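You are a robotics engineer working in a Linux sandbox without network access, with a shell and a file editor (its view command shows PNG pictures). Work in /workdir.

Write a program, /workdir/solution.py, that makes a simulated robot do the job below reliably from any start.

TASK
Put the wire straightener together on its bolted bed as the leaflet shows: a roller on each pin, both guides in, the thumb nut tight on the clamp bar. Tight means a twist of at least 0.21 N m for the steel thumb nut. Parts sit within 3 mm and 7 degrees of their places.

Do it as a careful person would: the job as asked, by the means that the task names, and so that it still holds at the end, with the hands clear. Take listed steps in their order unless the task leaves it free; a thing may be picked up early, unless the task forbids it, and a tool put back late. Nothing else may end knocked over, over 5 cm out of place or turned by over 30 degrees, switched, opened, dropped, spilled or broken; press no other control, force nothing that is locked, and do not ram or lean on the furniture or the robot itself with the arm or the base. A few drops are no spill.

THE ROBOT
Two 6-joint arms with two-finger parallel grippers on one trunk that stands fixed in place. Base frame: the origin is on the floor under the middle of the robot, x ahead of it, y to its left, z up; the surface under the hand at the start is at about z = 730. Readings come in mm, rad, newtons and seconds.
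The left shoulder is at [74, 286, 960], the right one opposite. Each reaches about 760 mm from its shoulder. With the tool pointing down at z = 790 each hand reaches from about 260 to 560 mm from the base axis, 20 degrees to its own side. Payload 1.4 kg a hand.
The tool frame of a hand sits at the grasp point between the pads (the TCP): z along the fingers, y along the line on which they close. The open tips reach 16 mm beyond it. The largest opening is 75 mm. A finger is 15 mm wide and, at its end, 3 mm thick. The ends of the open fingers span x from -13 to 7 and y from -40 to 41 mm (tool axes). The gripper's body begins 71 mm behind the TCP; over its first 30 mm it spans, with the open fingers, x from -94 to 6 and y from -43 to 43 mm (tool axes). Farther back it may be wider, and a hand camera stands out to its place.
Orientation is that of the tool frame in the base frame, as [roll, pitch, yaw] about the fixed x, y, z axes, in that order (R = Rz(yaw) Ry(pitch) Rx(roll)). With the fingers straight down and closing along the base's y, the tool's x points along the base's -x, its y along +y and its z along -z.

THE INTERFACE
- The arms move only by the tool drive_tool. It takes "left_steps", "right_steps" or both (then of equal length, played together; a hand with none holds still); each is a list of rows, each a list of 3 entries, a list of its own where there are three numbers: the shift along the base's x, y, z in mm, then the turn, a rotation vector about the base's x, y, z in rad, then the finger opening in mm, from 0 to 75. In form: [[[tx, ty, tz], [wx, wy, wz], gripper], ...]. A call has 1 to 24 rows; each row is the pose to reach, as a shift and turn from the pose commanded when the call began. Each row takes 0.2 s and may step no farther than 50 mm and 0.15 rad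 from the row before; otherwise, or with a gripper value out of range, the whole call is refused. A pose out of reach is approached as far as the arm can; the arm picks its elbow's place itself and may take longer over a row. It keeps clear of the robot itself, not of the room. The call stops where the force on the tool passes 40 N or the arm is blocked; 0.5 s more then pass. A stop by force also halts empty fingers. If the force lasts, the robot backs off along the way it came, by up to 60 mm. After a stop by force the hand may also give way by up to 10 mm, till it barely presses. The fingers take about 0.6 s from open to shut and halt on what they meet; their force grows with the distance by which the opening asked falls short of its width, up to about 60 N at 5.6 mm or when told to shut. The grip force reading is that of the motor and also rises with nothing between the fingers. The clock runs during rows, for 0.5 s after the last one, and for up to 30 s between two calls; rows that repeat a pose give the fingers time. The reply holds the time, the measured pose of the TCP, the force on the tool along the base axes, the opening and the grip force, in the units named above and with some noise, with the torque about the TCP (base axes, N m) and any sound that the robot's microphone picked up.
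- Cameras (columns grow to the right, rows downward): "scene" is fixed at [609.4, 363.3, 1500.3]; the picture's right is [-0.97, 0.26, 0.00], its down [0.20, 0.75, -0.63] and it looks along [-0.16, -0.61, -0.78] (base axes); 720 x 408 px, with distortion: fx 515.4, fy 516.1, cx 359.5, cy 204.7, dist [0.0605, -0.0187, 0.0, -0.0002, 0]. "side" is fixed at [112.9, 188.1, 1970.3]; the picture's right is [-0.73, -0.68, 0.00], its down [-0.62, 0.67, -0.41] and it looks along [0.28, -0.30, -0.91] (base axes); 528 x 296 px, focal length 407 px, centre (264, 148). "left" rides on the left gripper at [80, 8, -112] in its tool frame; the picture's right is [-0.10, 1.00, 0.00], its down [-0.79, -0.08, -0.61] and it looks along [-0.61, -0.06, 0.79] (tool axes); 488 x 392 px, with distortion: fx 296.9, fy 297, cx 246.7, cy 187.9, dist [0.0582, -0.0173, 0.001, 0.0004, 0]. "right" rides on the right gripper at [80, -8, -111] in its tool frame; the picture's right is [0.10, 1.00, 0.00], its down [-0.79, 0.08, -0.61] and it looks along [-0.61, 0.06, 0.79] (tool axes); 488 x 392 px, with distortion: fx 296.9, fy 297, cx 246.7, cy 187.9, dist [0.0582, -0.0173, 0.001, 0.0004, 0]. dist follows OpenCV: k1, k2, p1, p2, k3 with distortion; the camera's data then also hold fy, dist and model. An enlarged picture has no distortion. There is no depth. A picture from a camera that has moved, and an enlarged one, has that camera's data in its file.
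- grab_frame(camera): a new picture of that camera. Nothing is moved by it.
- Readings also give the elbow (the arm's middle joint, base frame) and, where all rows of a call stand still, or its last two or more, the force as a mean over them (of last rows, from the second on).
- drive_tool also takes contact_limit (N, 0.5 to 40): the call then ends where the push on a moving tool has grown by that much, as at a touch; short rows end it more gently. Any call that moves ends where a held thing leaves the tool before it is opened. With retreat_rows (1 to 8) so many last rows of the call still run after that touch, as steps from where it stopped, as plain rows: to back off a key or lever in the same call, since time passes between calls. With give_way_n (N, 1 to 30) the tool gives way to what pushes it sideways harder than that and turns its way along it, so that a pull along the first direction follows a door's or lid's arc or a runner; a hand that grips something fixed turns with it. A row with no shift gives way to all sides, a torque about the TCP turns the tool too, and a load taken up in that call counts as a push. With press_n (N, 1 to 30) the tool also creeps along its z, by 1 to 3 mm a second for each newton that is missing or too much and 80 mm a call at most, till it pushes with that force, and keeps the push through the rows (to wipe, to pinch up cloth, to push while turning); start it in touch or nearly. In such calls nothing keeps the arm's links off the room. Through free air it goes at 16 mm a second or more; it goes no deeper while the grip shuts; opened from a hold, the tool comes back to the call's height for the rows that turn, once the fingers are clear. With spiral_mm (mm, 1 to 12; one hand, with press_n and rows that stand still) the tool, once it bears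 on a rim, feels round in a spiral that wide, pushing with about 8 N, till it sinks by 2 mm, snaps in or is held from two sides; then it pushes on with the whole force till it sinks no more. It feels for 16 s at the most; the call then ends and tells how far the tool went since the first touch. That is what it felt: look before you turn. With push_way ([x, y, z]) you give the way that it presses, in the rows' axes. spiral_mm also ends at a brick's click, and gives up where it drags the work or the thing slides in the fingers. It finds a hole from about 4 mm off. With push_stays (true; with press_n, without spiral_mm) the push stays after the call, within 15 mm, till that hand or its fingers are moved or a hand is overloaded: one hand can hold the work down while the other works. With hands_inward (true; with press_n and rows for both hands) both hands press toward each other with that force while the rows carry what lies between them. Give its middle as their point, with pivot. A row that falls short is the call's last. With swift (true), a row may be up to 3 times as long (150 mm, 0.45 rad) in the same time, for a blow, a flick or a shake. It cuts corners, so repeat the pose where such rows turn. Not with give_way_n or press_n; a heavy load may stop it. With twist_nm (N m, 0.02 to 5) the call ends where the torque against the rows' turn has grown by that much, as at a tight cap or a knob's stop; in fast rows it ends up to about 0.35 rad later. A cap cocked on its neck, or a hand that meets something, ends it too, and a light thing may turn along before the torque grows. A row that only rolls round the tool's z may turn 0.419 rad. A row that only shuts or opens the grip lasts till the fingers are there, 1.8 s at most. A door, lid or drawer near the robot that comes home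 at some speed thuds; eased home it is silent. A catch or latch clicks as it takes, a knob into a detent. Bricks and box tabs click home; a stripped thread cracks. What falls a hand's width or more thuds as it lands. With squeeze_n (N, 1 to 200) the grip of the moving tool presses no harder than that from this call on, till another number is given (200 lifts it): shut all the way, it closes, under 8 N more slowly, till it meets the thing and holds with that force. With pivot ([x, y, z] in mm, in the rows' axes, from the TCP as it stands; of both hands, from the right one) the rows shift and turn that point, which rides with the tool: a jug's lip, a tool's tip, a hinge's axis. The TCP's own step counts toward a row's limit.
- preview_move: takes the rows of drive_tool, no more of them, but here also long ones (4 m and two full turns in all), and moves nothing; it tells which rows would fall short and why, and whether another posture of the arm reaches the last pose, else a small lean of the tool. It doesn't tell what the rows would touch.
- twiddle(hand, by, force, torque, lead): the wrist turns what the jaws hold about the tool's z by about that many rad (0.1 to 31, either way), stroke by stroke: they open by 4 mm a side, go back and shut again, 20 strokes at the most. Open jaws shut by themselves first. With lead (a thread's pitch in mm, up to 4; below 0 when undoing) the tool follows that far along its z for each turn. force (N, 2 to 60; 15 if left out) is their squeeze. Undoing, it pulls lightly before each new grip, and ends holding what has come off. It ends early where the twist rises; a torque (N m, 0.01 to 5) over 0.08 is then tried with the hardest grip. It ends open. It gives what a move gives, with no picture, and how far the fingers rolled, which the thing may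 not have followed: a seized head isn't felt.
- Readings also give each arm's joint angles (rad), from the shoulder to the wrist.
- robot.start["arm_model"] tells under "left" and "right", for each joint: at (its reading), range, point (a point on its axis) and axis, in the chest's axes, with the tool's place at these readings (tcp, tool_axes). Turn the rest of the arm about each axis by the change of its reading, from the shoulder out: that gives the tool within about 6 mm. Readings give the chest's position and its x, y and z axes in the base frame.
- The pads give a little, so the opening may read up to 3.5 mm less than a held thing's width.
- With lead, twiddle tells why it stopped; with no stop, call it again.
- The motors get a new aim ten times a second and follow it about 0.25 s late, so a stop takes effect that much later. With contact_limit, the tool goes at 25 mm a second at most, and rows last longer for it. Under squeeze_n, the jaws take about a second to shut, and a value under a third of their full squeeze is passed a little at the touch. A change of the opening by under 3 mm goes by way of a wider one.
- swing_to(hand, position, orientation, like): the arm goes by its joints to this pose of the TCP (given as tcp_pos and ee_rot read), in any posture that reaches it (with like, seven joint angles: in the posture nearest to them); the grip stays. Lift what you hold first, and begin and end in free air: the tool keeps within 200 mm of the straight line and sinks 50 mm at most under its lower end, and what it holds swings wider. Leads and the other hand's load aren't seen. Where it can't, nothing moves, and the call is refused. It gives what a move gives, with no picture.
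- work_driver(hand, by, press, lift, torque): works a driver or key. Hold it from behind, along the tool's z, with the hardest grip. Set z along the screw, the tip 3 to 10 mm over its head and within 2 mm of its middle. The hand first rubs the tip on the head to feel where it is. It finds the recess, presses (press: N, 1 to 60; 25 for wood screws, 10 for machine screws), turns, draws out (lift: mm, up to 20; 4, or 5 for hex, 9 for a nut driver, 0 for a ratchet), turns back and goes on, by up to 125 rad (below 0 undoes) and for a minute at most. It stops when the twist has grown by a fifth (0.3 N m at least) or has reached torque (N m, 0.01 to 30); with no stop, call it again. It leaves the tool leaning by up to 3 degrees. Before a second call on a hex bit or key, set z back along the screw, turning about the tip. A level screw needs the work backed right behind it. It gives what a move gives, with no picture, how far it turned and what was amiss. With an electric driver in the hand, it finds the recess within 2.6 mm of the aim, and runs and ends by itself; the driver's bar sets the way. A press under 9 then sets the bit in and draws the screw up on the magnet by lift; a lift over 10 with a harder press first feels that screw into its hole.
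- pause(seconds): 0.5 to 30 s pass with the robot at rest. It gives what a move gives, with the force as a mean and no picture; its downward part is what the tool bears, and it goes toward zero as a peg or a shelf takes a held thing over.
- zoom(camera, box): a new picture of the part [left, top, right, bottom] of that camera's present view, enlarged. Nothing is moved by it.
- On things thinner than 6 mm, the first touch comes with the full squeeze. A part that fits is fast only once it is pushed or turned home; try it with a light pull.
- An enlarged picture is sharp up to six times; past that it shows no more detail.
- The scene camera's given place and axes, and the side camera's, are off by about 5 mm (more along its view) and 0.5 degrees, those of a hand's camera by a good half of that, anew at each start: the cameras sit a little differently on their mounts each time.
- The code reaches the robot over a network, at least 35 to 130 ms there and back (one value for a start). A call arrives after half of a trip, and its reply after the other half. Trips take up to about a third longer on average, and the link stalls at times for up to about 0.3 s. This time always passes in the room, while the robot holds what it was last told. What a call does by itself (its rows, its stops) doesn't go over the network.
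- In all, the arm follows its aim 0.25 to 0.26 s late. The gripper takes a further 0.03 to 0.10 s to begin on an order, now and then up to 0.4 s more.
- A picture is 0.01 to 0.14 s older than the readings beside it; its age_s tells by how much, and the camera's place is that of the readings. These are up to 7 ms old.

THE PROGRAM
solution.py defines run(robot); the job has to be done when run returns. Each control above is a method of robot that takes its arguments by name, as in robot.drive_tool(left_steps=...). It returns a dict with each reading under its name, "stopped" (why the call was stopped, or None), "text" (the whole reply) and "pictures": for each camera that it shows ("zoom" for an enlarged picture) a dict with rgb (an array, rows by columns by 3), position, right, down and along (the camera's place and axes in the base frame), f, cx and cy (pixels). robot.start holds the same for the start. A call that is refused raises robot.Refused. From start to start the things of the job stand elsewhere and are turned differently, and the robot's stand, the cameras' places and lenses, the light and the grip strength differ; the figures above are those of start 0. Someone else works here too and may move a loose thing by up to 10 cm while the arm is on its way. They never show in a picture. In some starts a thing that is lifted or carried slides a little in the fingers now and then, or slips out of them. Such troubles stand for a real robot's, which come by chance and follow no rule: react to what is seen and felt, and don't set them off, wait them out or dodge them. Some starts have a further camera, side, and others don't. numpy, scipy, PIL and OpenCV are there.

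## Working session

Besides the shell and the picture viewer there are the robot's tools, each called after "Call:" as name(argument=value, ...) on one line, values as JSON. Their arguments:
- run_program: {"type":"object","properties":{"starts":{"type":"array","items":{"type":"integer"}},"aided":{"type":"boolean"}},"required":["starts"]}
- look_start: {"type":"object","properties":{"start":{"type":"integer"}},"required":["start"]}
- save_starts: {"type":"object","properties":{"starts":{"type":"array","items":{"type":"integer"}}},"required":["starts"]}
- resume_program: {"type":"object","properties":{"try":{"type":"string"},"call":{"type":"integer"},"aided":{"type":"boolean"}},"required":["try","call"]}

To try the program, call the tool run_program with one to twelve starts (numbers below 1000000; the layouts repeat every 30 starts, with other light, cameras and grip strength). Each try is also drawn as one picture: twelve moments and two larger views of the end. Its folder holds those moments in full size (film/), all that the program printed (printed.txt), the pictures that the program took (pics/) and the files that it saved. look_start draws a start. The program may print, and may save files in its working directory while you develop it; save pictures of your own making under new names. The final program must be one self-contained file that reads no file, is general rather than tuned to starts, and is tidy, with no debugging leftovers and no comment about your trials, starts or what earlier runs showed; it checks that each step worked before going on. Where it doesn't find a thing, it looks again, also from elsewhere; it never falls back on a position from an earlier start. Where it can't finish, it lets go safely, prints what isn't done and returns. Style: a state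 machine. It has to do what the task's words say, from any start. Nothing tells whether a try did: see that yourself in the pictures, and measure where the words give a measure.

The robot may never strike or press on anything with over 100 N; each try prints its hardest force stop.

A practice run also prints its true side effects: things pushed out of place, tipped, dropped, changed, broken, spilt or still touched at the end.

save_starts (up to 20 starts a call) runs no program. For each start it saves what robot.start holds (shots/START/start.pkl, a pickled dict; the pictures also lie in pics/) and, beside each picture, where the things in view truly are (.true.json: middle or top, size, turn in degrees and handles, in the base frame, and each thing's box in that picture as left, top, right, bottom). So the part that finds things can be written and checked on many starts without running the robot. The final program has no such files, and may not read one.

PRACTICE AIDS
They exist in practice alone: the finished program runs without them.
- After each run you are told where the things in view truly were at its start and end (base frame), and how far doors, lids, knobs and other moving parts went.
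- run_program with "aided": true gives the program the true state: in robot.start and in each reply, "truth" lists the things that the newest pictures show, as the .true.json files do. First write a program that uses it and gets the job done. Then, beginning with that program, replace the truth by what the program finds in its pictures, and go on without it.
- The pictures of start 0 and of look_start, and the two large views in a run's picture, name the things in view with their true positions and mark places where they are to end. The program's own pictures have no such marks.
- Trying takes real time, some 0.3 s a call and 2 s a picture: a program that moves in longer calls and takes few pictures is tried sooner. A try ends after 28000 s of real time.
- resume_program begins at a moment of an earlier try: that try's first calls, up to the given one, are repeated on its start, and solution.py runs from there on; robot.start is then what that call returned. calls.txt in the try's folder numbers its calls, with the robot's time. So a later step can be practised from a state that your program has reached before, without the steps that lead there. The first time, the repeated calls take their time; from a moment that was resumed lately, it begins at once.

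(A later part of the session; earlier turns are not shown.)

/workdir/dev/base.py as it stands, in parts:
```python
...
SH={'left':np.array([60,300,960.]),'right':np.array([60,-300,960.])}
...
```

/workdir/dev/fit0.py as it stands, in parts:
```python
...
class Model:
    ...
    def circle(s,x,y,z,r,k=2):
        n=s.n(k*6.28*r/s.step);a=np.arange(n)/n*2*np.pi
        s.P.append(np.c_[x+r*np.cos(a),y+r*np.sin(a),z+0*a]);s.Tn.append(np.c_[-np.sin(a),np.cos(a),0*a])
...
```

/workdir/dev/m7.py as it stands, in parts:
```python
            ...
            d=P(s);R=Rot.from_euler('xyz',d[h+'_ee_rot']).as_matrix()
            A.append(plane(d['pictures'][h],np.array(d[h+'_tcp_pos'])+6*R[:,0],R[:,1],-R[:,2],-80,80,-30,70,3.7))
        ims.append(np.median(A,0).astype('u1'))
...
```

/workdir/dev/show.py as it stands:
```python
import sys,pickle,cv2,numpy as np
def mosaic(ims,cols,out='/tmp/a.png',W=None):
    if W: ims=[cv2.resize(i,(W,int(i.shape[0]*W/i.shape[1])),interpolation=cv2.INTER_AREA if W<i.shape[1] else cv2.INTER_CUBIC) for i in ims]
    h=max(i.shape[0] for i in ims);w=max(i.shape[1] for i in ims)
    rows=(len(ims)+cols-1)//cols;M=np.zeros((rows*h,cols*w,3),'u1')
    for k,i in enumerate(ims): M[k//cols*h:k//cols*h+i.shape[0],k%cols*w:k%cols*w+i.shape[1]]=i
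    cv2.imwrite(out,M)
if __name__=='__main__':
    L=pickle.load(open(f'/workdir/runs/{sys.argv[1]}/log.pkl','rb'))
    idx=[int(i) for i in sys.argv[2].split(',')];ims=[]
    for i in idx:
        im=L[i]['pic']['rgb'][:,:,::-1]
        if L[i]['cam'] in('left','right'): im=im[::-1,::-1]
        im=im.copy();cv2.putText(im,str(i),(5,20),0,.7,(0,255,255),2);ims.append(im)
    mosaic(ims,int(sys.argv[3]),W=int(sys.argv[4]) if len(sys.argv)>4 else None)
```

View /tmp/a.png

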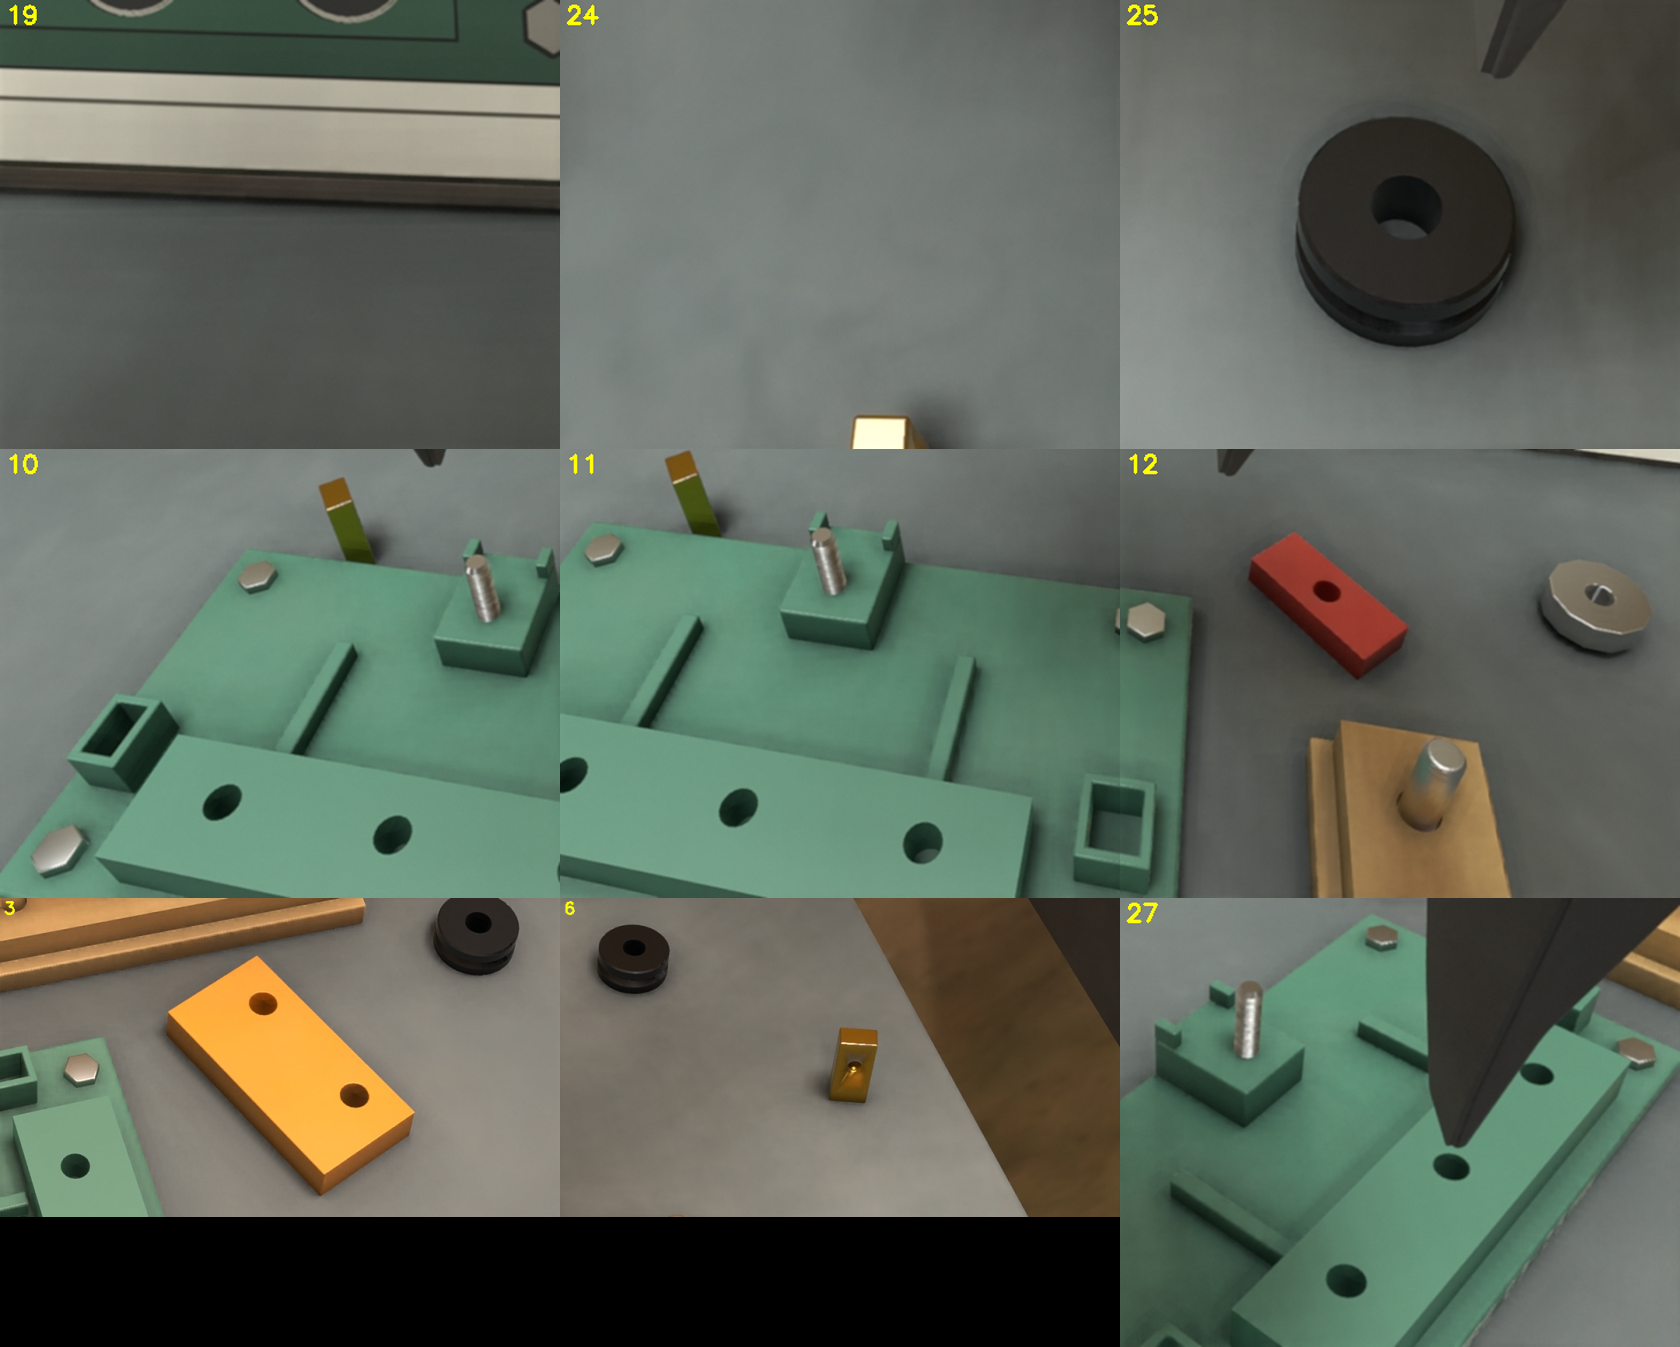

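```bash
cd /workdir/dev; cat > /tmp/f.py <<'E'
import sys;sys.path.insert(0,'/workdir/dev')
from fit0 import *
from show import mosaic
from m7 import plane
L=pickle.load(open('../runs/007_start0/log.pkl','rb'))
ims=[L[i]['pic']['rgb'][:,:,::-1] for i in (0,2,4)]
ims=[cv2.resize(i,(600,340)) for i in ims]
P=lambda s:pickle.load(open(f'../shots/{s}/start.pkl','rb'))
for h in SH:
    A=[P(s)['pictures'][h]['rgb'][::-1,::-1,::-1] for s in list(range(20))+list(range(30,50))]
    ims.append(cv2.resize(np.median(A,0).astype('u1')[:260],(600,320)))
ims.append(cv2.resize(L[10]['pic']['rgb'][::-1,::-1,::-1],(600,482)))
ims=[(255*(i/255.)**.6).astype('u1') for i in ims]
mosaic(ims,3)
E
python3 /tmp/f.py
```

```text
(no output)
```

View /tmp/a.png

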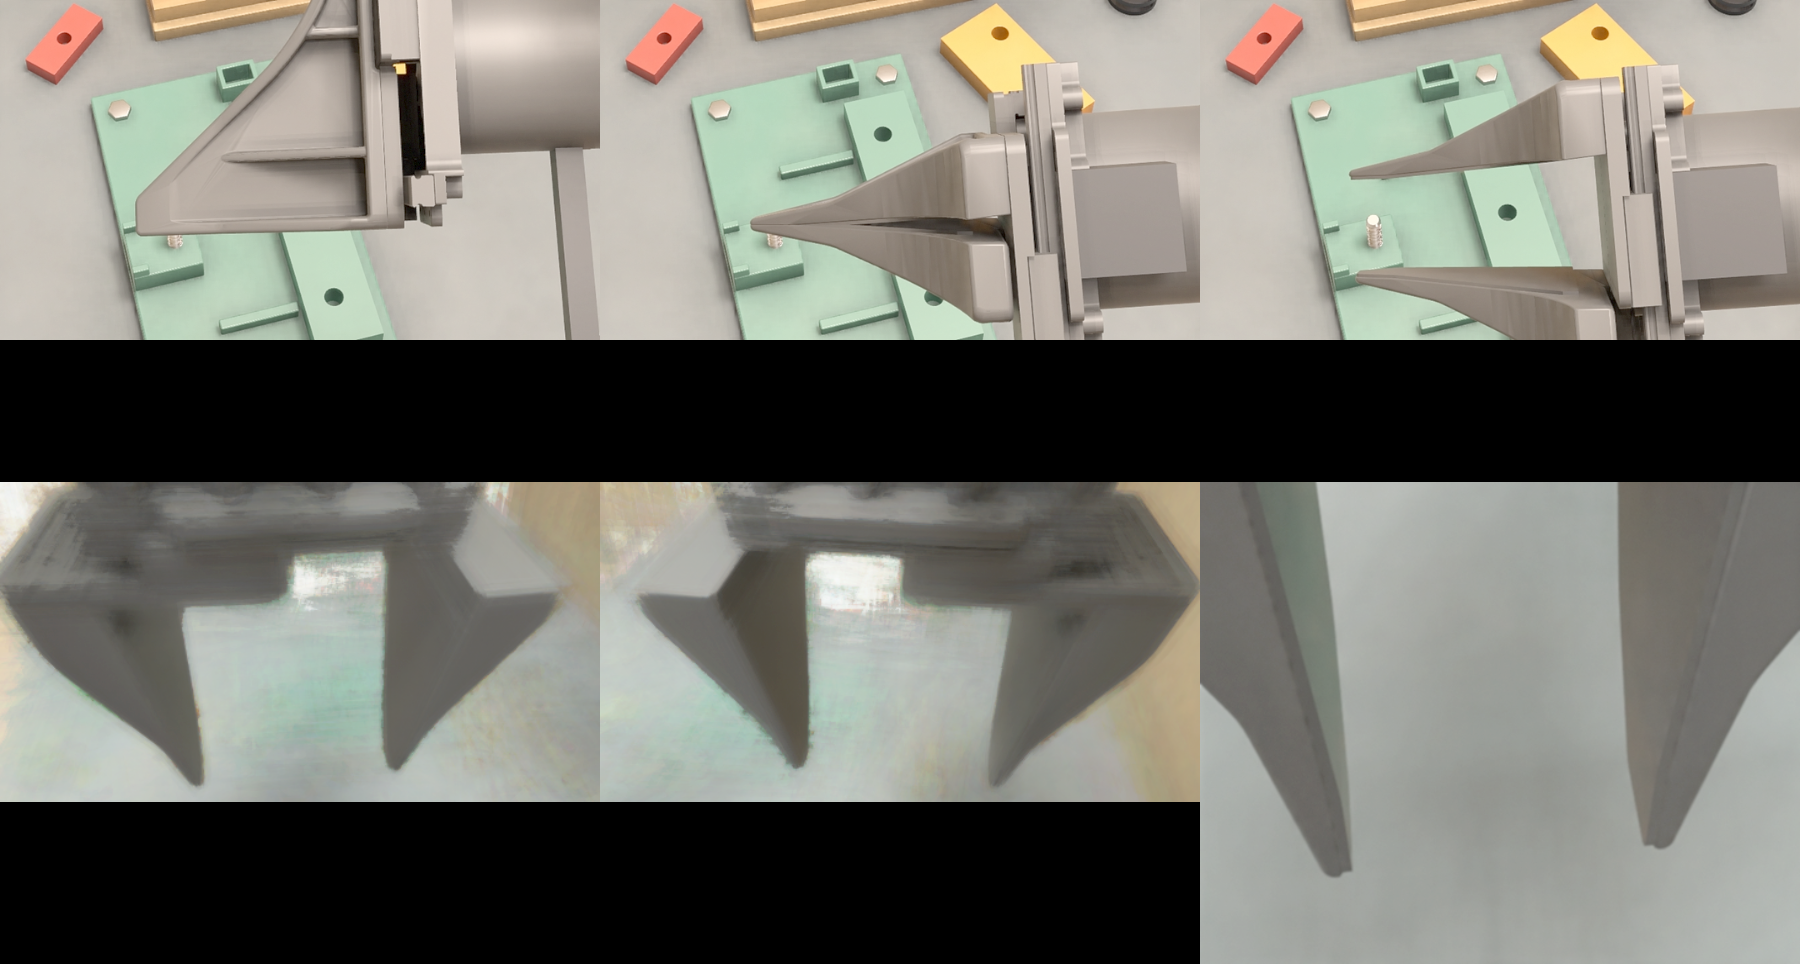

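```bash
mkdir -p /workdir/src && cd /workdir/src && cat > p1_geometry.py <<'E'
"""Puts the wire straightener together on its bolted bed.

All places are kept in the bed's frame: origin under the middle of the plate, x toward the
stud, y to the left, z up from the table; lengths are in mm and angles in rad. The scene camera
finds the bed and the parts. Each arm is calibrated against the bed with its own camera, which
then guides every grasp and every fit. A state machine works through the leaflet's steps.
"""
import itertools
from dataclasses import dataclass, field

import cv2
import numpy as np
from scipy.ndimage import maximum_filter
from scipy.spatial import ConvexHull
from scipy.spatial.transform import Rotation

DEG = np.pi / 180
X, Y, Z = np.eye(3)
inv, norm = np.linalg.inv, np.linalg.norm


# ---------------------------------------------------------------------------- rigid motions

def pose_of(rotation=None, position=(0, 0, 0)):
    pose = np.eye(4)
    if rotation is not None:
        pose[:3, :3] = rotation
    pose[:3, 3] = position
    return pose


def shift(*position):
    return pose_of(None, np.hstack(position))


def about(axis, angles):
    """Turns about a unit axis through the origin, one 4 x 4 matrix for each angle."""
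    angles = np.asarray(angles, float)[..., None, None]
    cross = np.zeros((4, 4))
    cross[:3, :3] = np.cross(np.eye(3), axis)
    return np.eye(4) + np.sin(angles) * cross + (1 - np.cos(angles)) * (cross @ cross)


def apply(pose, points):
    return np.asarray(points, float) @ pose[:3, :3].T + pose[:3, 3]


def motion(twist, pivot=(0, 0, 0)):
    """The motion that shifts the pivot by twist[:3] and turns about it by twist[3:]."""
    rotation = Rotation.from_rotvec(twist[3:]).as_matrix()
    return pose_of(rotation, pivot - rotation @ pivot + twist[:3])


def twist_of(move, pivot=(0, 0, 0)):
    return np.r_[apply(move, pivot) - pivot, Rotation.from_matrix(move[:3, :3]).as_rotvec()]


def between(start, end):
    """Shift and rotation vector that take one pose to another."""
    return twist_of(end @ inv(start), start[:3, 3])


def yaw_of(pose):
    return np.arctan2(pose[1, 0], pose[0, 0])


def wrap(angle, period=2 * np.pi):
    return (angle + period / 2) % period - period / 2


def spread(xy, z, tilt, yaw):
    """How far a pose may be off, as six standard deviations (angles given in degrees)."""
    return np.array([xy, xy, z, tilt * DEG, tilt * DEG, yaw * DEG])


# ---------------------------------------------------------------------------- shapes

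class Solid:
    """A convex body, by its corners and its face planes."""

    def __init__(self, corners, planes=None):
        self.corners = np.asarray(corners, float)
        if planes is None:
            planes = np.unique(ConvexHull(self.corners).equations.round(5), axis=0)
        self.planes = planes

    def moved(self, pose):
        return Solid(apply(pose, self.corners), self.planes @ inv(pose))

    def distance(self, points):
        return (points @ self.planes[:, :3].T + self.planes[:, 3]).max(-1)

    def skin(self, step):
        """Points about one step apart all over the surface."""
        found = []
        for triangle in self.corners[ConvexHull(self.corners).simplices]:
            n = int(np.ceil(norm(triangle - triangle[[1, 2, 0]], axis=1).max() / step * 2))
            shares = [(i, j, n - i - j) for i in range(n + 1) for j in range(n + 1 - i)]
            found.append(np.array(shares) / n @ triangle)
        kept = list(self.corners)
        for point in np.vstack(found):
            if norm(np.array(kept) - point, axis=1).min() > step * 0.85:
                kept.append(point)
        return np.array(kept)


def cuboid(xs, ys, zs):
    return Solid(list(itertools.product(xs, ys, zs)))


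def polygon(radius, sides, x=0, y=0):
    angles = (np.arange(sides) + 0.5) * 2 * np.pi / sides
    return np.c_[x + radius * np.cos(angles), y + radius * np.sin(angles)]


def prism(outline, zs):
    return Solid([(x, y, z) for x, y in outline for z in zs])


def hidden(eye, points, solids, slack=0.12):
    """Which of the points lie behind or inside one of the solids, seen from the eye."""
    if not solids or not len(points):
        return np.zeros(len(points), bool)
    planes = np.vstack([solid.planes for solid in solids])
    starts = np.cumsum([0] + [len(solid.planes) for solid in solids[:-1]])
    here = points @ planes[:, :3].T + planes[:, 3] + slack
    change = planes[:, :3] @ eye + planes[:, 3] + slack - here
    crossing = -here / np.where(abs(change) < 1e-9, 1e-9, change)
    enter = np.maximum.reduceat(np.where(change <= -1e-9, crossing, 0), starts, axis=1)
    leave = np.minimum.reduceat(np.where(change > -1e-9, crossing, 1), starts, axis=1)
    return (leave > np.maximum(enter, 0)).any(1)


class Shape:
    """The edges and the solids of a rigid thing, in its own frame."""

    def __init__(self, step):
        self.step = step
        self.samples = np.empty((0, 6))     # point and tangent
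        self.rounds = []                    # cylinders, whose outline depends on the eye
        self.solids = []

    def sampled(self, start, end):
        start, way = np.array(start, float), np.subtract(end, start)
        n = max(2, round(norm(way) / self.step))
        shares = (np.arange(n)[:, None] + 0.5) / n
        return np.c_[start + shares * way, np.tile(way / norm(way), (n, 1))]

    def line(self, *corners):
        for start, end in zip(corners, corners[1:]):
            self.samples = np.vstack([self.samples, self.sampled(start, end)])

    def loop(self, outline, z):
        self.line(*[(x, y, z) for x, y in [*outline, outline[0]]])

    def ring(self, x, y, z, radius, pose=np.eye(4), density=1.5):
        ways = polygon(1, round(density * 2 * np.pi * radius / self.step))
        points = np.c_[(x, y) + radius * ways, np.full(len(ways), z)]
        tangents = np.c_[-ways[:, 1], ways[:, 0], np.zeros(len(ways))]
        rows = np.c_[apply(pose, points), tangents @ pose[:3, :3].T]
        self.samples = np.vstack([self.samples, rows])

    def prism(self, outline, low, high):
        self.loop(outline, low)
        self.loop(outline, high)
        for x, y in outline:
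            self.line((x, y, low), (x, y, high))
        self.solids.append(prism(outline, (low, high)))

    def box(self, xs, ys, zs):
        self.prism([(xs[0], ys[0]), (xs[1], ys[0]), (xs[1], ys[1]), (xs[0], ys[1])], *zs)

    def cylinder(self, x, y, low, high, radius, chamfer=0.0):
        self.rounds.append((x, y, low + chamfer, high - chamfer, radius))
        levels = [(low, radius - chamfer), (low + chamfer, radius),
                  (high - chamfer, radius), (high, radius - chamfer)]
        for z, r in sorted(set(levels)):
            self.ring(x, y, z, r, density=1)
        self.solids.append(Solid([(*p, z) for z, r in levels for p in polygon(r, 24, x, y)]))

    def edges(self, eye):
        """The edge samples that the thing itself does not hide from the eye."""
        rows = [self.samples]
        for x, y, low, high, radius in self.rounds:
            toward = np.arctan2(eye[1] - y, eye[0] - x)
            half = np.arccos(radius / max(radius, np.hypot(eye[0] - x, eye[1] - y)))
            for angle in (toward - half, toward + half):
                foot = (x + radius * np.cos(angle), y + radius * np.sin(angle))
                rows.append(self.sampled((*foot, low), (*foot, high)))
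        rows = np.vstack(rows)
        return rows[~hidden(eye, rows[:, :3], self.solids)]

    def placed(self, pose):
        return [solid.moved(pose) for solid in self.solids]
E
cat > p2_things.py <<'E'


# ---------------------------------------------------------------------------- the things

TABLE_HEIGHT = 730
PLATE_TOP, RAIL_TOP, STUD_TOP, PIN_TOP = 8, 24, 50.4, 50
RAIL_HOLES = [(-36.6, y) for y in (0, -52, 52)]
BLOCK_HOLES = [(x, -10) for x in (-26, 26)]
SOCKETS = [(-21.7, y) for y in (-99.1, 99.1)]
STUD = (38, 0)
RACK_HOLES = [(0, y) for y in (-76, -38, 0, 38, 76)]


def bed_shape():
    bed = Shape(2.5)
    bed.box((-65, 65), (-115, 115), (0, PLATE_TOP))
    bed.box((-56, -20), (-78, 78), (PLATE_TOP, RAIL_TOP))
    bed.box((26, 64.2), (-15.2, 15.2), (PLATE_TOP, 23.8))
    for x, y in RAIL_HOLES:
        bed.ring(x, y, RAIL_TOP, 5.2, density=2)
    for side in (-1, 1):
        bed.box((55.4, 64.1), (11.8 * side, 15.3 * side), (23.8, 31))
        bed.box((-18, 24.7), (46 * side, 51.3 * side), (PLATE_TOP, 15.7))
    for x, y in SOCKETS:
        bed.box((x - 11, x + 11), (y - 8.1, y + 8.1), (PLATE_TOP, 24.2))
        bed.loop((x, y) + np.array([(-1, -1), (1, -1), (1, 1), (-1, 1)]) * (8.4, 5.4), 24.2)
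    bed.cylinder(*STUD, 20, STUD_TOP, 4, 1)
    return bed


def slab_shape(size, holes, radius, step):
    slab = Shape(step)
    half = np.array(size) / 2
    slab.box(*np.c_[-half, half])
    for (x, y), z in itertools.product(holes, (-half[2], half[2])):
        slab.ring(x, y, z, radius, density=2)
    return slab


def guide_shape():
    guide = slab_shape((10, 16, 36), [], 0, 0.8)
    for x in (-5, 5):
        guide.ring(0, 0, 0, 2.2, shift(x, 0, 5) @ about(Y, np.pi / 2))
    return guide


def nut_shape():
    nut = Shape(1)
    nut.cylinder(0, 0, -7.5, 7.5, 15)
    for z in (-7.5, 7.5):
        nut.ring(0, 0, z, 4)
    return nut


def roller_shape():
    roller = Shape(1)
    roller.cylinder(0, 0, -7, 7, 16)
    for z in (-7, 7):
        roller.ring(0, 0, z, 5.3)
    return roller


def pin_shape():
    pin = Shape(0.7)
    pin.cylinder(0, 0, -21, 21, 5, 1.2)
    return pin


def rack_shape():
    rack = Shape(3)
    rack.box((-24, 24), (-100, 100), (-13, -1))
    rack.box((-18, 18), (-98, 98), (-1, 13))
    return rack


def reel_shape():
    reel = Shape(2)
    reel.cylinder(0, 0, -10, 10, 25)
    return reel


@dataclass(eq=False)
class Kind:
    """A kind of thing. Its frame lies in its middle, with z up when it stands."""
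    name: str
    count: int
    shape: Shape
    size: tuple
    colour: str
    turns: int = 1              # how many turns about z leave it the same; 0 for a round thing
    bite: float = 0             # how far below its top the fingertips grip it

    @property
    def height(self):
        return self.size[2]


BED = bed_shape()
BLOCK = Kind("slide block", 1, slab_shape((90, 44, 16), BLOCK_HOLES, 5.3, 1.5),
             (90, 44, 16), "orange", 1, 6)
BAR = Kind("clamp bar", 1, slab_shape((22, 50, 12), [(0, 0)], 4.6, 1), (22, 50, 12), "red", 2, 8.5)
NUT = Kind("thumb nut", 1, nut_shape(), (30, 30, 15), "grey", 0, 11)
PIN = Kind("pin", 5, pin_shape(), (10, 10, 42), "grey", 0, 14)
ROLLER = Kind("roller", 5, roller_shape(), (32, 32, 14), "black", 0, 10.5)
GUIDE = Kind("guide", 2, guide_shape(), (10, 16, 36), "brass", 2, 14)
RACK = Kind("pin rack", 1, rack_shape(), (48, 200, 26), "wood", 2)
REEL = Kind("reel", 2, reel_shape(), (50, 50, 20), "bright", 0)


@dataclass(eq=False)
class Thing:
    kind: Kind
    pose: np.ndarray
    score: float = 1.0
    seat: object = None         # its place on the bed, once it is fitted

    @property
    def at(self):
        return self.pose[:3, 3]

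    def solids(self):
        return self.kind.shape.placed(self.pose)


# The hand, in its tool frame. A finger is given by levels along z: its back edge (x), and how
# far its inner and its outer face lie from the plane in which the two fingers meet.
FINGER_FRONT = 6
FINGER_LEVELS = [(15.5, -4, 0, 1.6), (-12, -31, 0.5, 6.2), (-47, -62, 3, 23.5), (-71, -92, 3, 24.5)]
FINGER = [Solid([(x, y, z) for z, back, *ys in pair for x in (FINGER_FRONT, back) for y in ys])
          for pair in zip(FINGER_LEVELS, FINGER_LEVELS[1:])]
HAND_BODY = [cuboid((-94, 12), (-50, 50), (-90, -68)),
             prism(polygon(32, 8, -44, 0), (-200, -90))]
CAMERA_BODY = [cuboid((-14, 80), (-8, 8), (-128, -114)), cuboid((70, 102), (-22, 22), (-135, -104))]


def hand_solids(opening):
    fingers = [Solid(solid.corners * (1, side, 1) + (0, side * opening / 2, 0))
               for solid in FINGER for side in (-1, 1)]
    return fingers + HAND_BODY


def finger_outline(opening):
    """The edges of the fingers that stand out against what lies beyond them."""
    outline = Shape(1)
    for side in (-1, 1):
        half = side * opening / 2
        front = [(FINGER_FRONT, half + side * outer, z) for z, _, _, outer in FINGER_LEVELS[:3]]
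        back = [(x, half + side * inner, z) for z, x, inner, _ in FINGER_LEVELS[:3]]
        outline.line(*front)
        outline.line(*back)
        outline.line(front[0], back[0])
    return outline
E
cat > p3_vision.py <<'E'


# ---------------------------------------------------------------------------- pictures

class View:
    """A picture with its camera's pose, and the solids that may stand in its way."""

    def __init__(self, picture):
        self.rgb = picture["rgb"]
        self.size = np.array(self.rgb.shape[1::-1])
        self.focal = np.array([picture["f"], picture.get("fy") or picture["f"]])
        self.centre = np.array([picture["cx"], picture["cy"]])
        self.lens = (picture.get("dist") or [0, 0])[:2]
        axes = np.transpose([picture[name] for name in ("right", "down", "along")])
        self.read_pose = pose_of(Rotation.from_matrix(axes).as_matrix(), picture["position"])
        self.pose = self.read_pose
        self.screens = []
        self.soft = cv2.GaussianBlur(np.sqrt(self.rgb.astype("f4") / 255), (0, 0), 0.8)

    @property
    def eye(self):
        return self.pose[:3, 3]

    def bulge(self, flat):
        square = np.minimum((flat ** 2).sum(-1, keepdims=True), 2)
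        return 1 + square * (self.lens[0] + square * self.lens[1])

    def project(self, points):
        local = apply(inv(self.pose), points)
        flat = local[..., :2] / np.maximum(local[..., 2:], 1)
        return self.centre + self.focal * flat * self.bulge(flat)

    def ground(self, pixels, height=0):
        """Where the rays of these pixels come down to a height."""
        bent = (np.asarray(pixels) - self.centre) / self.focal
        flat = bent / self.bulge(bent / self.bulge(bent))
        rays = flat @ self.pose[:3, :2].T + self.pose[:3, 2]
        return self.eye + rays * (height - self.eye[2]) / np.minimum(rays[..., 2:], -1e-3)

    def inside(self, pixels, rim=3):
        return ((pixels > rim) & (pixels < self.size - 1 - rim)).all(-1)

    def scale(self, point):
        """Pixels to the millimetre at a point."""
        return self.focal[0] / max(10, (point - self.eye) @ self.pose[:3, 2])

    def outline(self, shape, pose, most=500):
        """A shape's visible edge points, their pixels and normals, and the share that shows."""
        rows = shape.edges(apply(inv(pose), self.eye))
        rows = rows[::max(1, len(rows) // most)]
        points = apply(pose, rows[:, :3])
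        pixels = self.project(points)
        ways = self.project(points + 0.1 * rows[:, 3:] @ pose[:3, :3].T) - pixels
        normals = np.c_[-ways[:, 1], ways[:, 0]] / (norm(ways, axis=1, keepdims=True) + 1e-9)
        seen = self.inside(pixels)
        seen[seen] = ~hidden(self.eye, points[seen], self.screens)
        return points[seen], pixels[seen], normals[seen], seen.mean()

    def edges_near(self, pixels, normals, reach):
        """Offsets along each normal at which the picture changes most, and how clearly."""
        offsets = np.arange(-reach - 1, reach + 1.01, 0.5)
        across = pixels[:, None] + offsets[:, None] * normals[:, None]
        along = np.c_[-normals[:, 1], normals[:, 0]][:, None]
        profile = sum(sample(self.soft, across + step * along, cv2.INTER_CUBIC)
                      for step in (-1.5, 0, 1.5)) / 3
        change = norm(profile[:, 2:] - profile[:, :-2], axis=2) / np.sqrt(3)
        before, here, after = change[:, :-2], change[:, 1:-1], change[:, 2:]
        fine = np.clip((before - after) / np.minimum(before - 2 * here + after, -1e-9), -1, 1)
        peak = np.where((here >= before) & (here > after), here, 0) ** 2
        return offsets[2:-2] + fine / 4, peak / (peak + 0.012 ** 2)

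    def edge_maps(self, blur):
        """For eight directions, how much more the picture changes that way than the others."""
        dx, dy = (cv2.Sobel(self.soft, -1, *order) for order in ((1, 0), (0, 1)))
        maps = np.array([np.minimum(norm(dx * np.cos(a) + dy * np.sin(a), axis=2), 0.35)
                         for a in np.arange(8) * np.pi / 8], "f4")
        return np.array([cv2.GaussianBlur(m, (0, 0), blur) for m in maps - maps.mean(0)])


def sample(image, pixels, how=cv2.INTER_LINEAR):
    pixels = np.asarray(pixels, "f4")
    return cv2.remap(image, pixels[..., 0], pixels[..., 1], how, borderMode=cv2.BORDER_REPLICATE)


@dataclass
class Fit:
    pose: np.ndarray
    support: float = 0.0        # the share of the visible edges that the picture bears out
    shown: float = 0.0          # the share of the edges that are in sight
    doubt: np.ndarray = field(default_factory=lambda: np.full(6, np.inf))


def fit(view, shape, guess, doubt, widths=(3, 2, 1.4, 1, 0.7), start=None, pivot=None):
    """Draws a shape's edges onto those of the picture. The pose is held to the guess as firmly
    as the doubt (about the pivot) asks, and the search narrows through the widths (pixels)."""
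    pose = guess if start is None else start
    anchor = guess[:3, 3] if pivot is None else pivot
    result = Fit(pose)
    for width in widths:
        points, pixels, normals, shown = view.outline(shape, pose)
        if len(points) < 12:
            return Fit(pose)
        offsets, clarity = view.edges_near(pixels, normals, np.ceil(3 * width))
        pivot = apply(pose @ inv(guess), anchor)
        local = apply(inv(view.pose), points)
        pull = np.c_[normals, -(normals * local[:, :2]).sum(1) / local[:, 2]]
        pull = (pull * view.focal[0] / local[:, 2:]) @ view.pose[:3, :3].T
        slopes = np.c_[pull, np.cross(points - pivot, pull)]
        strayed, step = twist_of(pose @ inv(guess), anchor), np.zeros(6)
        for _ in range(4):
            misses = (slopes @ step)[:, None] - offsets
            shares = clarity * np.exp(-0.5 * (misses / width) ** 2)
            total = shares.sum(1)
            trust = total / (total + 0.15)
            weights = trust * min(1, 80 / len(points)) / max(0.7, width / 2) ** 2
            miss = (shares * misses).sum(1) / (total + 1e-9)
            stiffness = slopes.T @ (slopes * weights[:, None]) + np.diag(doubt ** -2.0)
            step -= np.linalg.solve(stiffness,
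                                    slopes.T @ (weights * miss) + (strayed + step) / doubt ** 2)
        pose = motion(step, pivot) @ pose
        result = Fit(pose, trust.mean(), shown, np.sqrt(np.diag(inv(stiffness))))
    return result


def slide_scores(view, maps, shape, pose, reach):
    """How well a shape's edges match when the picture of it slides by up to reach pixels."""
    _, pixels, normals, _ = view.outline(shape, pose, 200)
    sectors = np.round(np.arctan2(normals[:, 1], normals[:, 0]) / np.pi * 8).astype(int) % 8
    scores = np.zeros((2 * reach + 1, 2 * reach + 1), "f4")
    for (u, v), sector in zip(pixels.round().astype(int), sectors):
        scores += maps[sector, v:v + 2 * reach + 1, u:u + 2 * reach + 1]
    return scores / max(20, len(pixels))


def best_slides(view, maps, shape, poses, reach, count):
    """The best few matches, as (score, pose, slide in pixels), among poses that may each slide."""
    maps = np.pad(maps, ((0, 0), (reach, reach), (reach, reach)))
    found = []
    for pose in poses:
        scores = slide_scores(view, maps, shape, pose, reach)
        rows, columns = np.nonzero(scores == maximum_filter(scores, 9))
        for i in np.argsort(-scores[rows, columns])[:count]:
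            found.append((scores[rows[i], columns[i]], pose, np.array([columns[i], rows[i]]) - reach))
    return sorted(found, key=lambda match: -match[0])[:count]


def find_camera(view, doubt, wide=False):
    """Corrects the view's pose by the edges of the bed, if they bear it out; gives the fit."""
    starts = [np.eye(4)]
    if wide:
        sight = -view.eye
        poses = [motion(np.r_[sight * farther, sight / norm(sight) * roll * DEG])
                 for roll in range(-6, 7, 2) for farther in (-0.04, 0, 0.04)]
        for _, pose, slide in best_slides(view, view.edge_maps(2), BED, poses, 55, 2):
            starts.append(shift(view.pose[:3, :2] @ slide / view.scale(np.zeros(3))) @ pose)
    blur = max(3.0, view.scale(np.zeros(3)) * min(doubt[0], 1.2))
    widths = [*np.geomspace(blur, 2, 3), 1.4, 1, 0.7]
    best = max((fit(view, BED, np.eye(4), doubt, widths, start, view.eye) for start in starts),
               key=lambda found: found.support)
    if best.support > 0.5:
        view.pose = inv(best.pose) @ view.pose
    return best
E
cat > /workdir/src/lib.py <<'E'
"""dev only: load all source parts into one namespace"""
import glob,pickle,json,time,sys,os
for _f in sorted(glob.glob('/workdir/src/p[0-9]*.py')): exec(compile(open(_f).read(),_f,'exec'))
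np.set_printoptions(precision=2,suppress=True,linewidth=170)
def mosaic(ims,cols,out='/tmp/a.png',W=None):
    if W: ims=[cv2.resize(i,(W,int(i.shape[0]*W/i.shape[1])),interpolation=cv2.INTER_AREA if W<i.shape[1] else cv2.INTER_CUBIC) for i in ims]
    h=max(i.shape[0] for i in ims);w=max(i.shape[1] for i in ims)
    rows=(len(ims)+cols-1)//cols;M=np.zeros((rows*h,cols*w,3),'u1')
    for k,i in enumerate(ims): M[k//cols*h:k//cols*h+i.shape[0],k%cols*w:k%cols*w+i.shape[1]]=i
    cv2.imwrite(out,M)
def draw(view,items,k=1,flip=False,gamma=1,text=None):
    im=(255*(view.rgb[:,:,::-1]/255.)**gamma).astype('u1');im=cv2.resize(im,None,fx=k,fy=k,interpolation=cv2.INTER_CUBIC).copy()
    for j,(shape,pose) in enumerate(items):
        for p in view.outline(shape,pose)[1]:cv2.circle(im,tuple((((p+.5)*k-.5)*16).astype(int)),10,[(0,0,255),(255,255,0),(0,255,255),(255,0,255)][j%4],-1,cv2.LINE_AA,4)
    if flip:im=im[::-1,::-1].copy()
    if text:cv2.putText(im,str(text),(4,16),0,.5,(0,0,0),3);cv2.putText(im,str(text),(4,16),0,.5,(0,255,255),1)
    return im
def shot(s): return pickle.load(open(f'/workdir/shots/{s}/start.pkl','rb'))
def truth(s): return json.load(open(f'/workdir/shots/{s}/pics/000_scene.true.json'))['things']
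SHOTS=list(range(20))+list(range(30,50))
def readpose(r,h): return pose_of(Rotation.from_euler('xyz',r[h+'_ee_rot']).as_matrix(),r[h+'_tcp_pos'])
E
cat > /tmp/t1.py <<'E'
import sys;sys.path.insert(0,'/workdir/src')
from lib import *
ims=[];res={'left':[],'right':[]}
for s in SHOTS:
    d=shot(s)
    for h in res:
        v=View(d['pictures'][h]);v.pose=inv(readpose(d,h))@v.read_pose;o=finger_outline(75)
        sl=best_slides(v,v.edge_maps(1.5),o,[np.eye(4)],20,1)[0]
        st=shift(v.pose[:3,:2]@sl[2]/v.scale(np.zeros(3)))
        f=fit(v,o,np.eye(4),spread(4,4,.3,.3),(3,2,2,1.4,1),st)
        res[h].append(np.r_[twist_of(f.pose)[:3],f.support])
        if s in(0,3,7):ims.append(draw(v,[(o,f.pose)],1.3,True,.6,np.round(res[h][-1],2)))
for h in res:print(h,np.median(res[h],0),np.std(res[h],0),v.pose[:3,3])
mosaic(ims,3)
E
python3 /tmp/t1.py
```

```text
Traceback (most recent call last):
  File "/tmp/t1.py", line 7, in <module>
    v=View(d['pictures'][h]);v.pose=inv(readpose(d,h))@v.read_pose;o=finger_outline(75)
  File "/workdir/src/p3_vision.py", line 13, in __init__
    self.lens = (picture.get("dist") or [0, 0])[:2]
                 ^^^^^^^^^^^^^^^^^^^^^^^^^^^^^
ValueError: The truth value of an array with more than one element is ambiguous. Use a.any() or a.all()
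```

View /tmp/a.png

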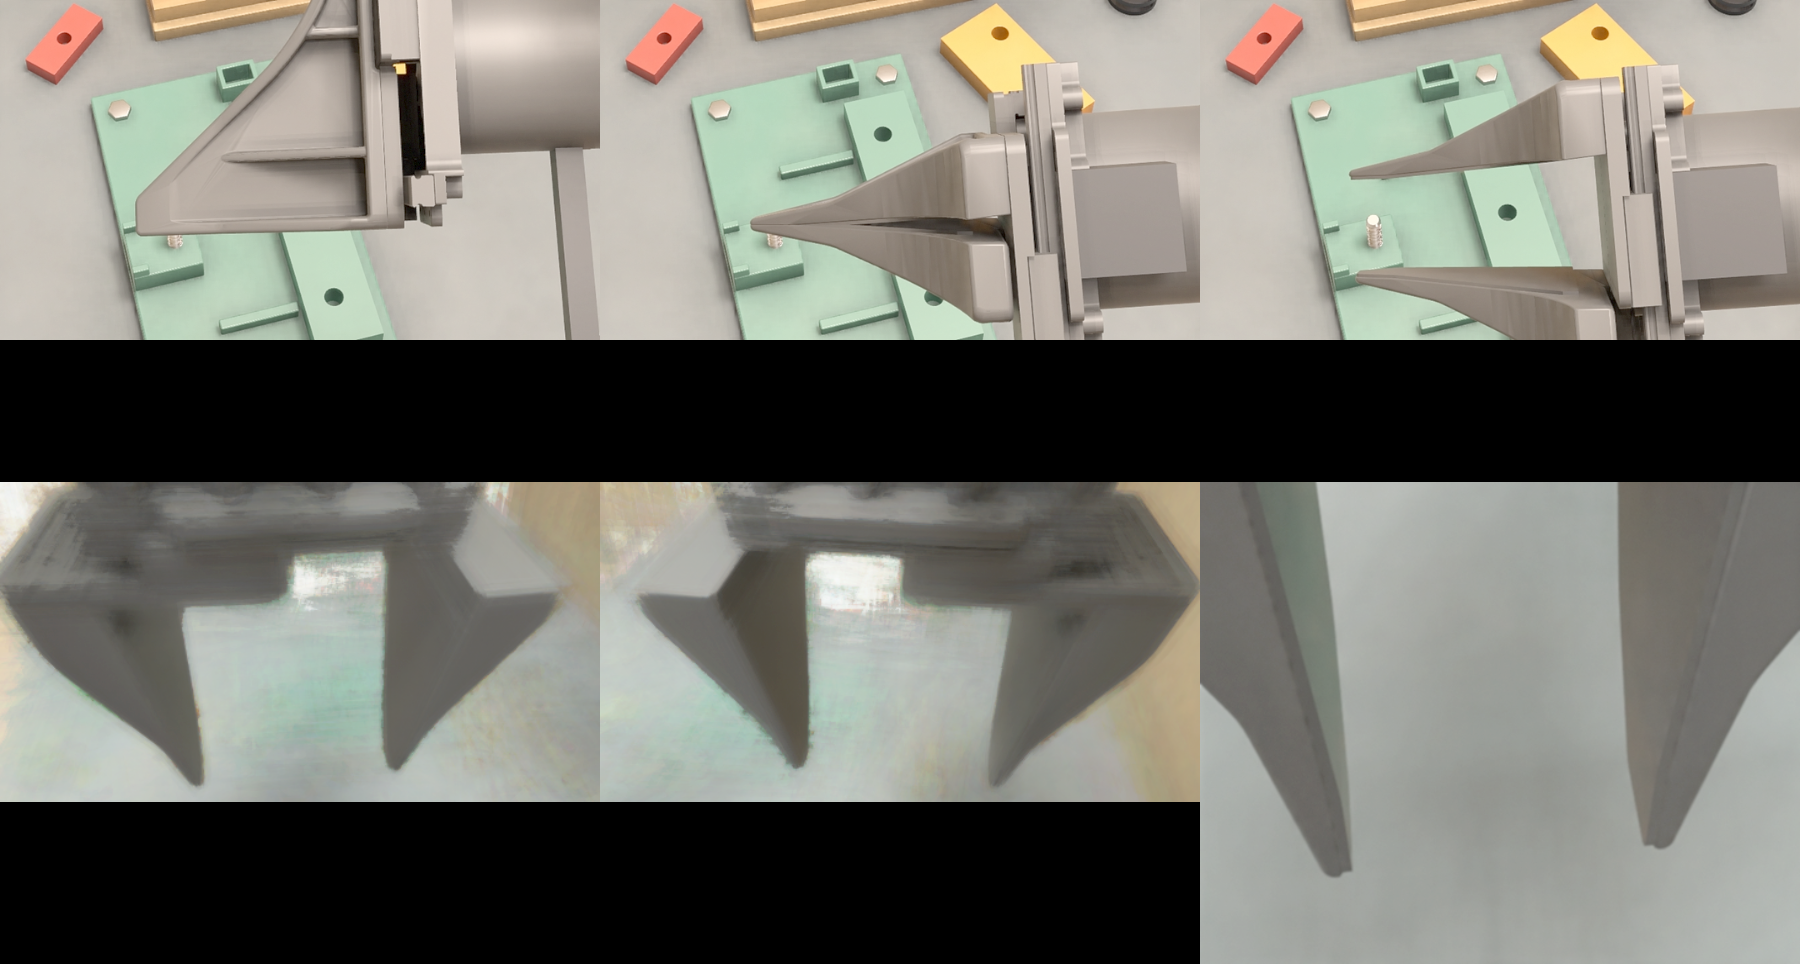

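```bash
cd /workdir/src; sed -i 's/self.lens = (picture.get("dist") or \[0, 0\])\[:2\]/self.lens = picture.get("dist", (0, 0))[:2]/; s/picture.get("fy") or picture\["f"\]/picture.get("fy", picture["f"])/' p3_vision.py; sed -i 's/1.3,True,.6,np.round(res\[h\]\[-1\],2)))/1.3,True,.6,np.round(res[h][-1],2))[:330])/; s/mosaic(ims,3)/mosaic(ims,2)/' /tmp/t1.py; python3 /tmp/t1.py
```

```text
Traceback (most recent call last):
  File "/tmp/t1.py", line 12, in <module>
    if s in(0,3,7):ims.append(draw(v,[(o,f.pose)],1.3,True,.6,np.round(res[h][-1],2))[:330])
                              ~~~~^^^^^^^^^^^^^^^^^^^^^^^^^^^^^^^^^^^^^^^^^^^^^^^^^^^
  File "/workdir/src/lib.py", line 16, in draw
    if text:cv2.putText(im,str(text),(4,16),0,.5,(0,0,0),3);cv2.putText(im,str(text),(4,16),0,.5,(0,255,255),1)
       ^^^^
ValueError: The truth value of an array with more than one element is ambiguous. Use a.any() or a.all()
```

```bash
cd /workdir/src; sed -i 's/    if text:cv2/    if text is not None:cv2/' lib.py; python3 /tmp/t1.py
```

```text
left [ 1.24  0.23 -0.52  0.75] [2.25 1.8  2.49 0.01] [  80.39   -7.39 -110.97]
right [ 1.1   0.27 -0.56  0.75] [2.49 2.57 2.58 0.01] [  80.39   -7.39 -110.97]
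```

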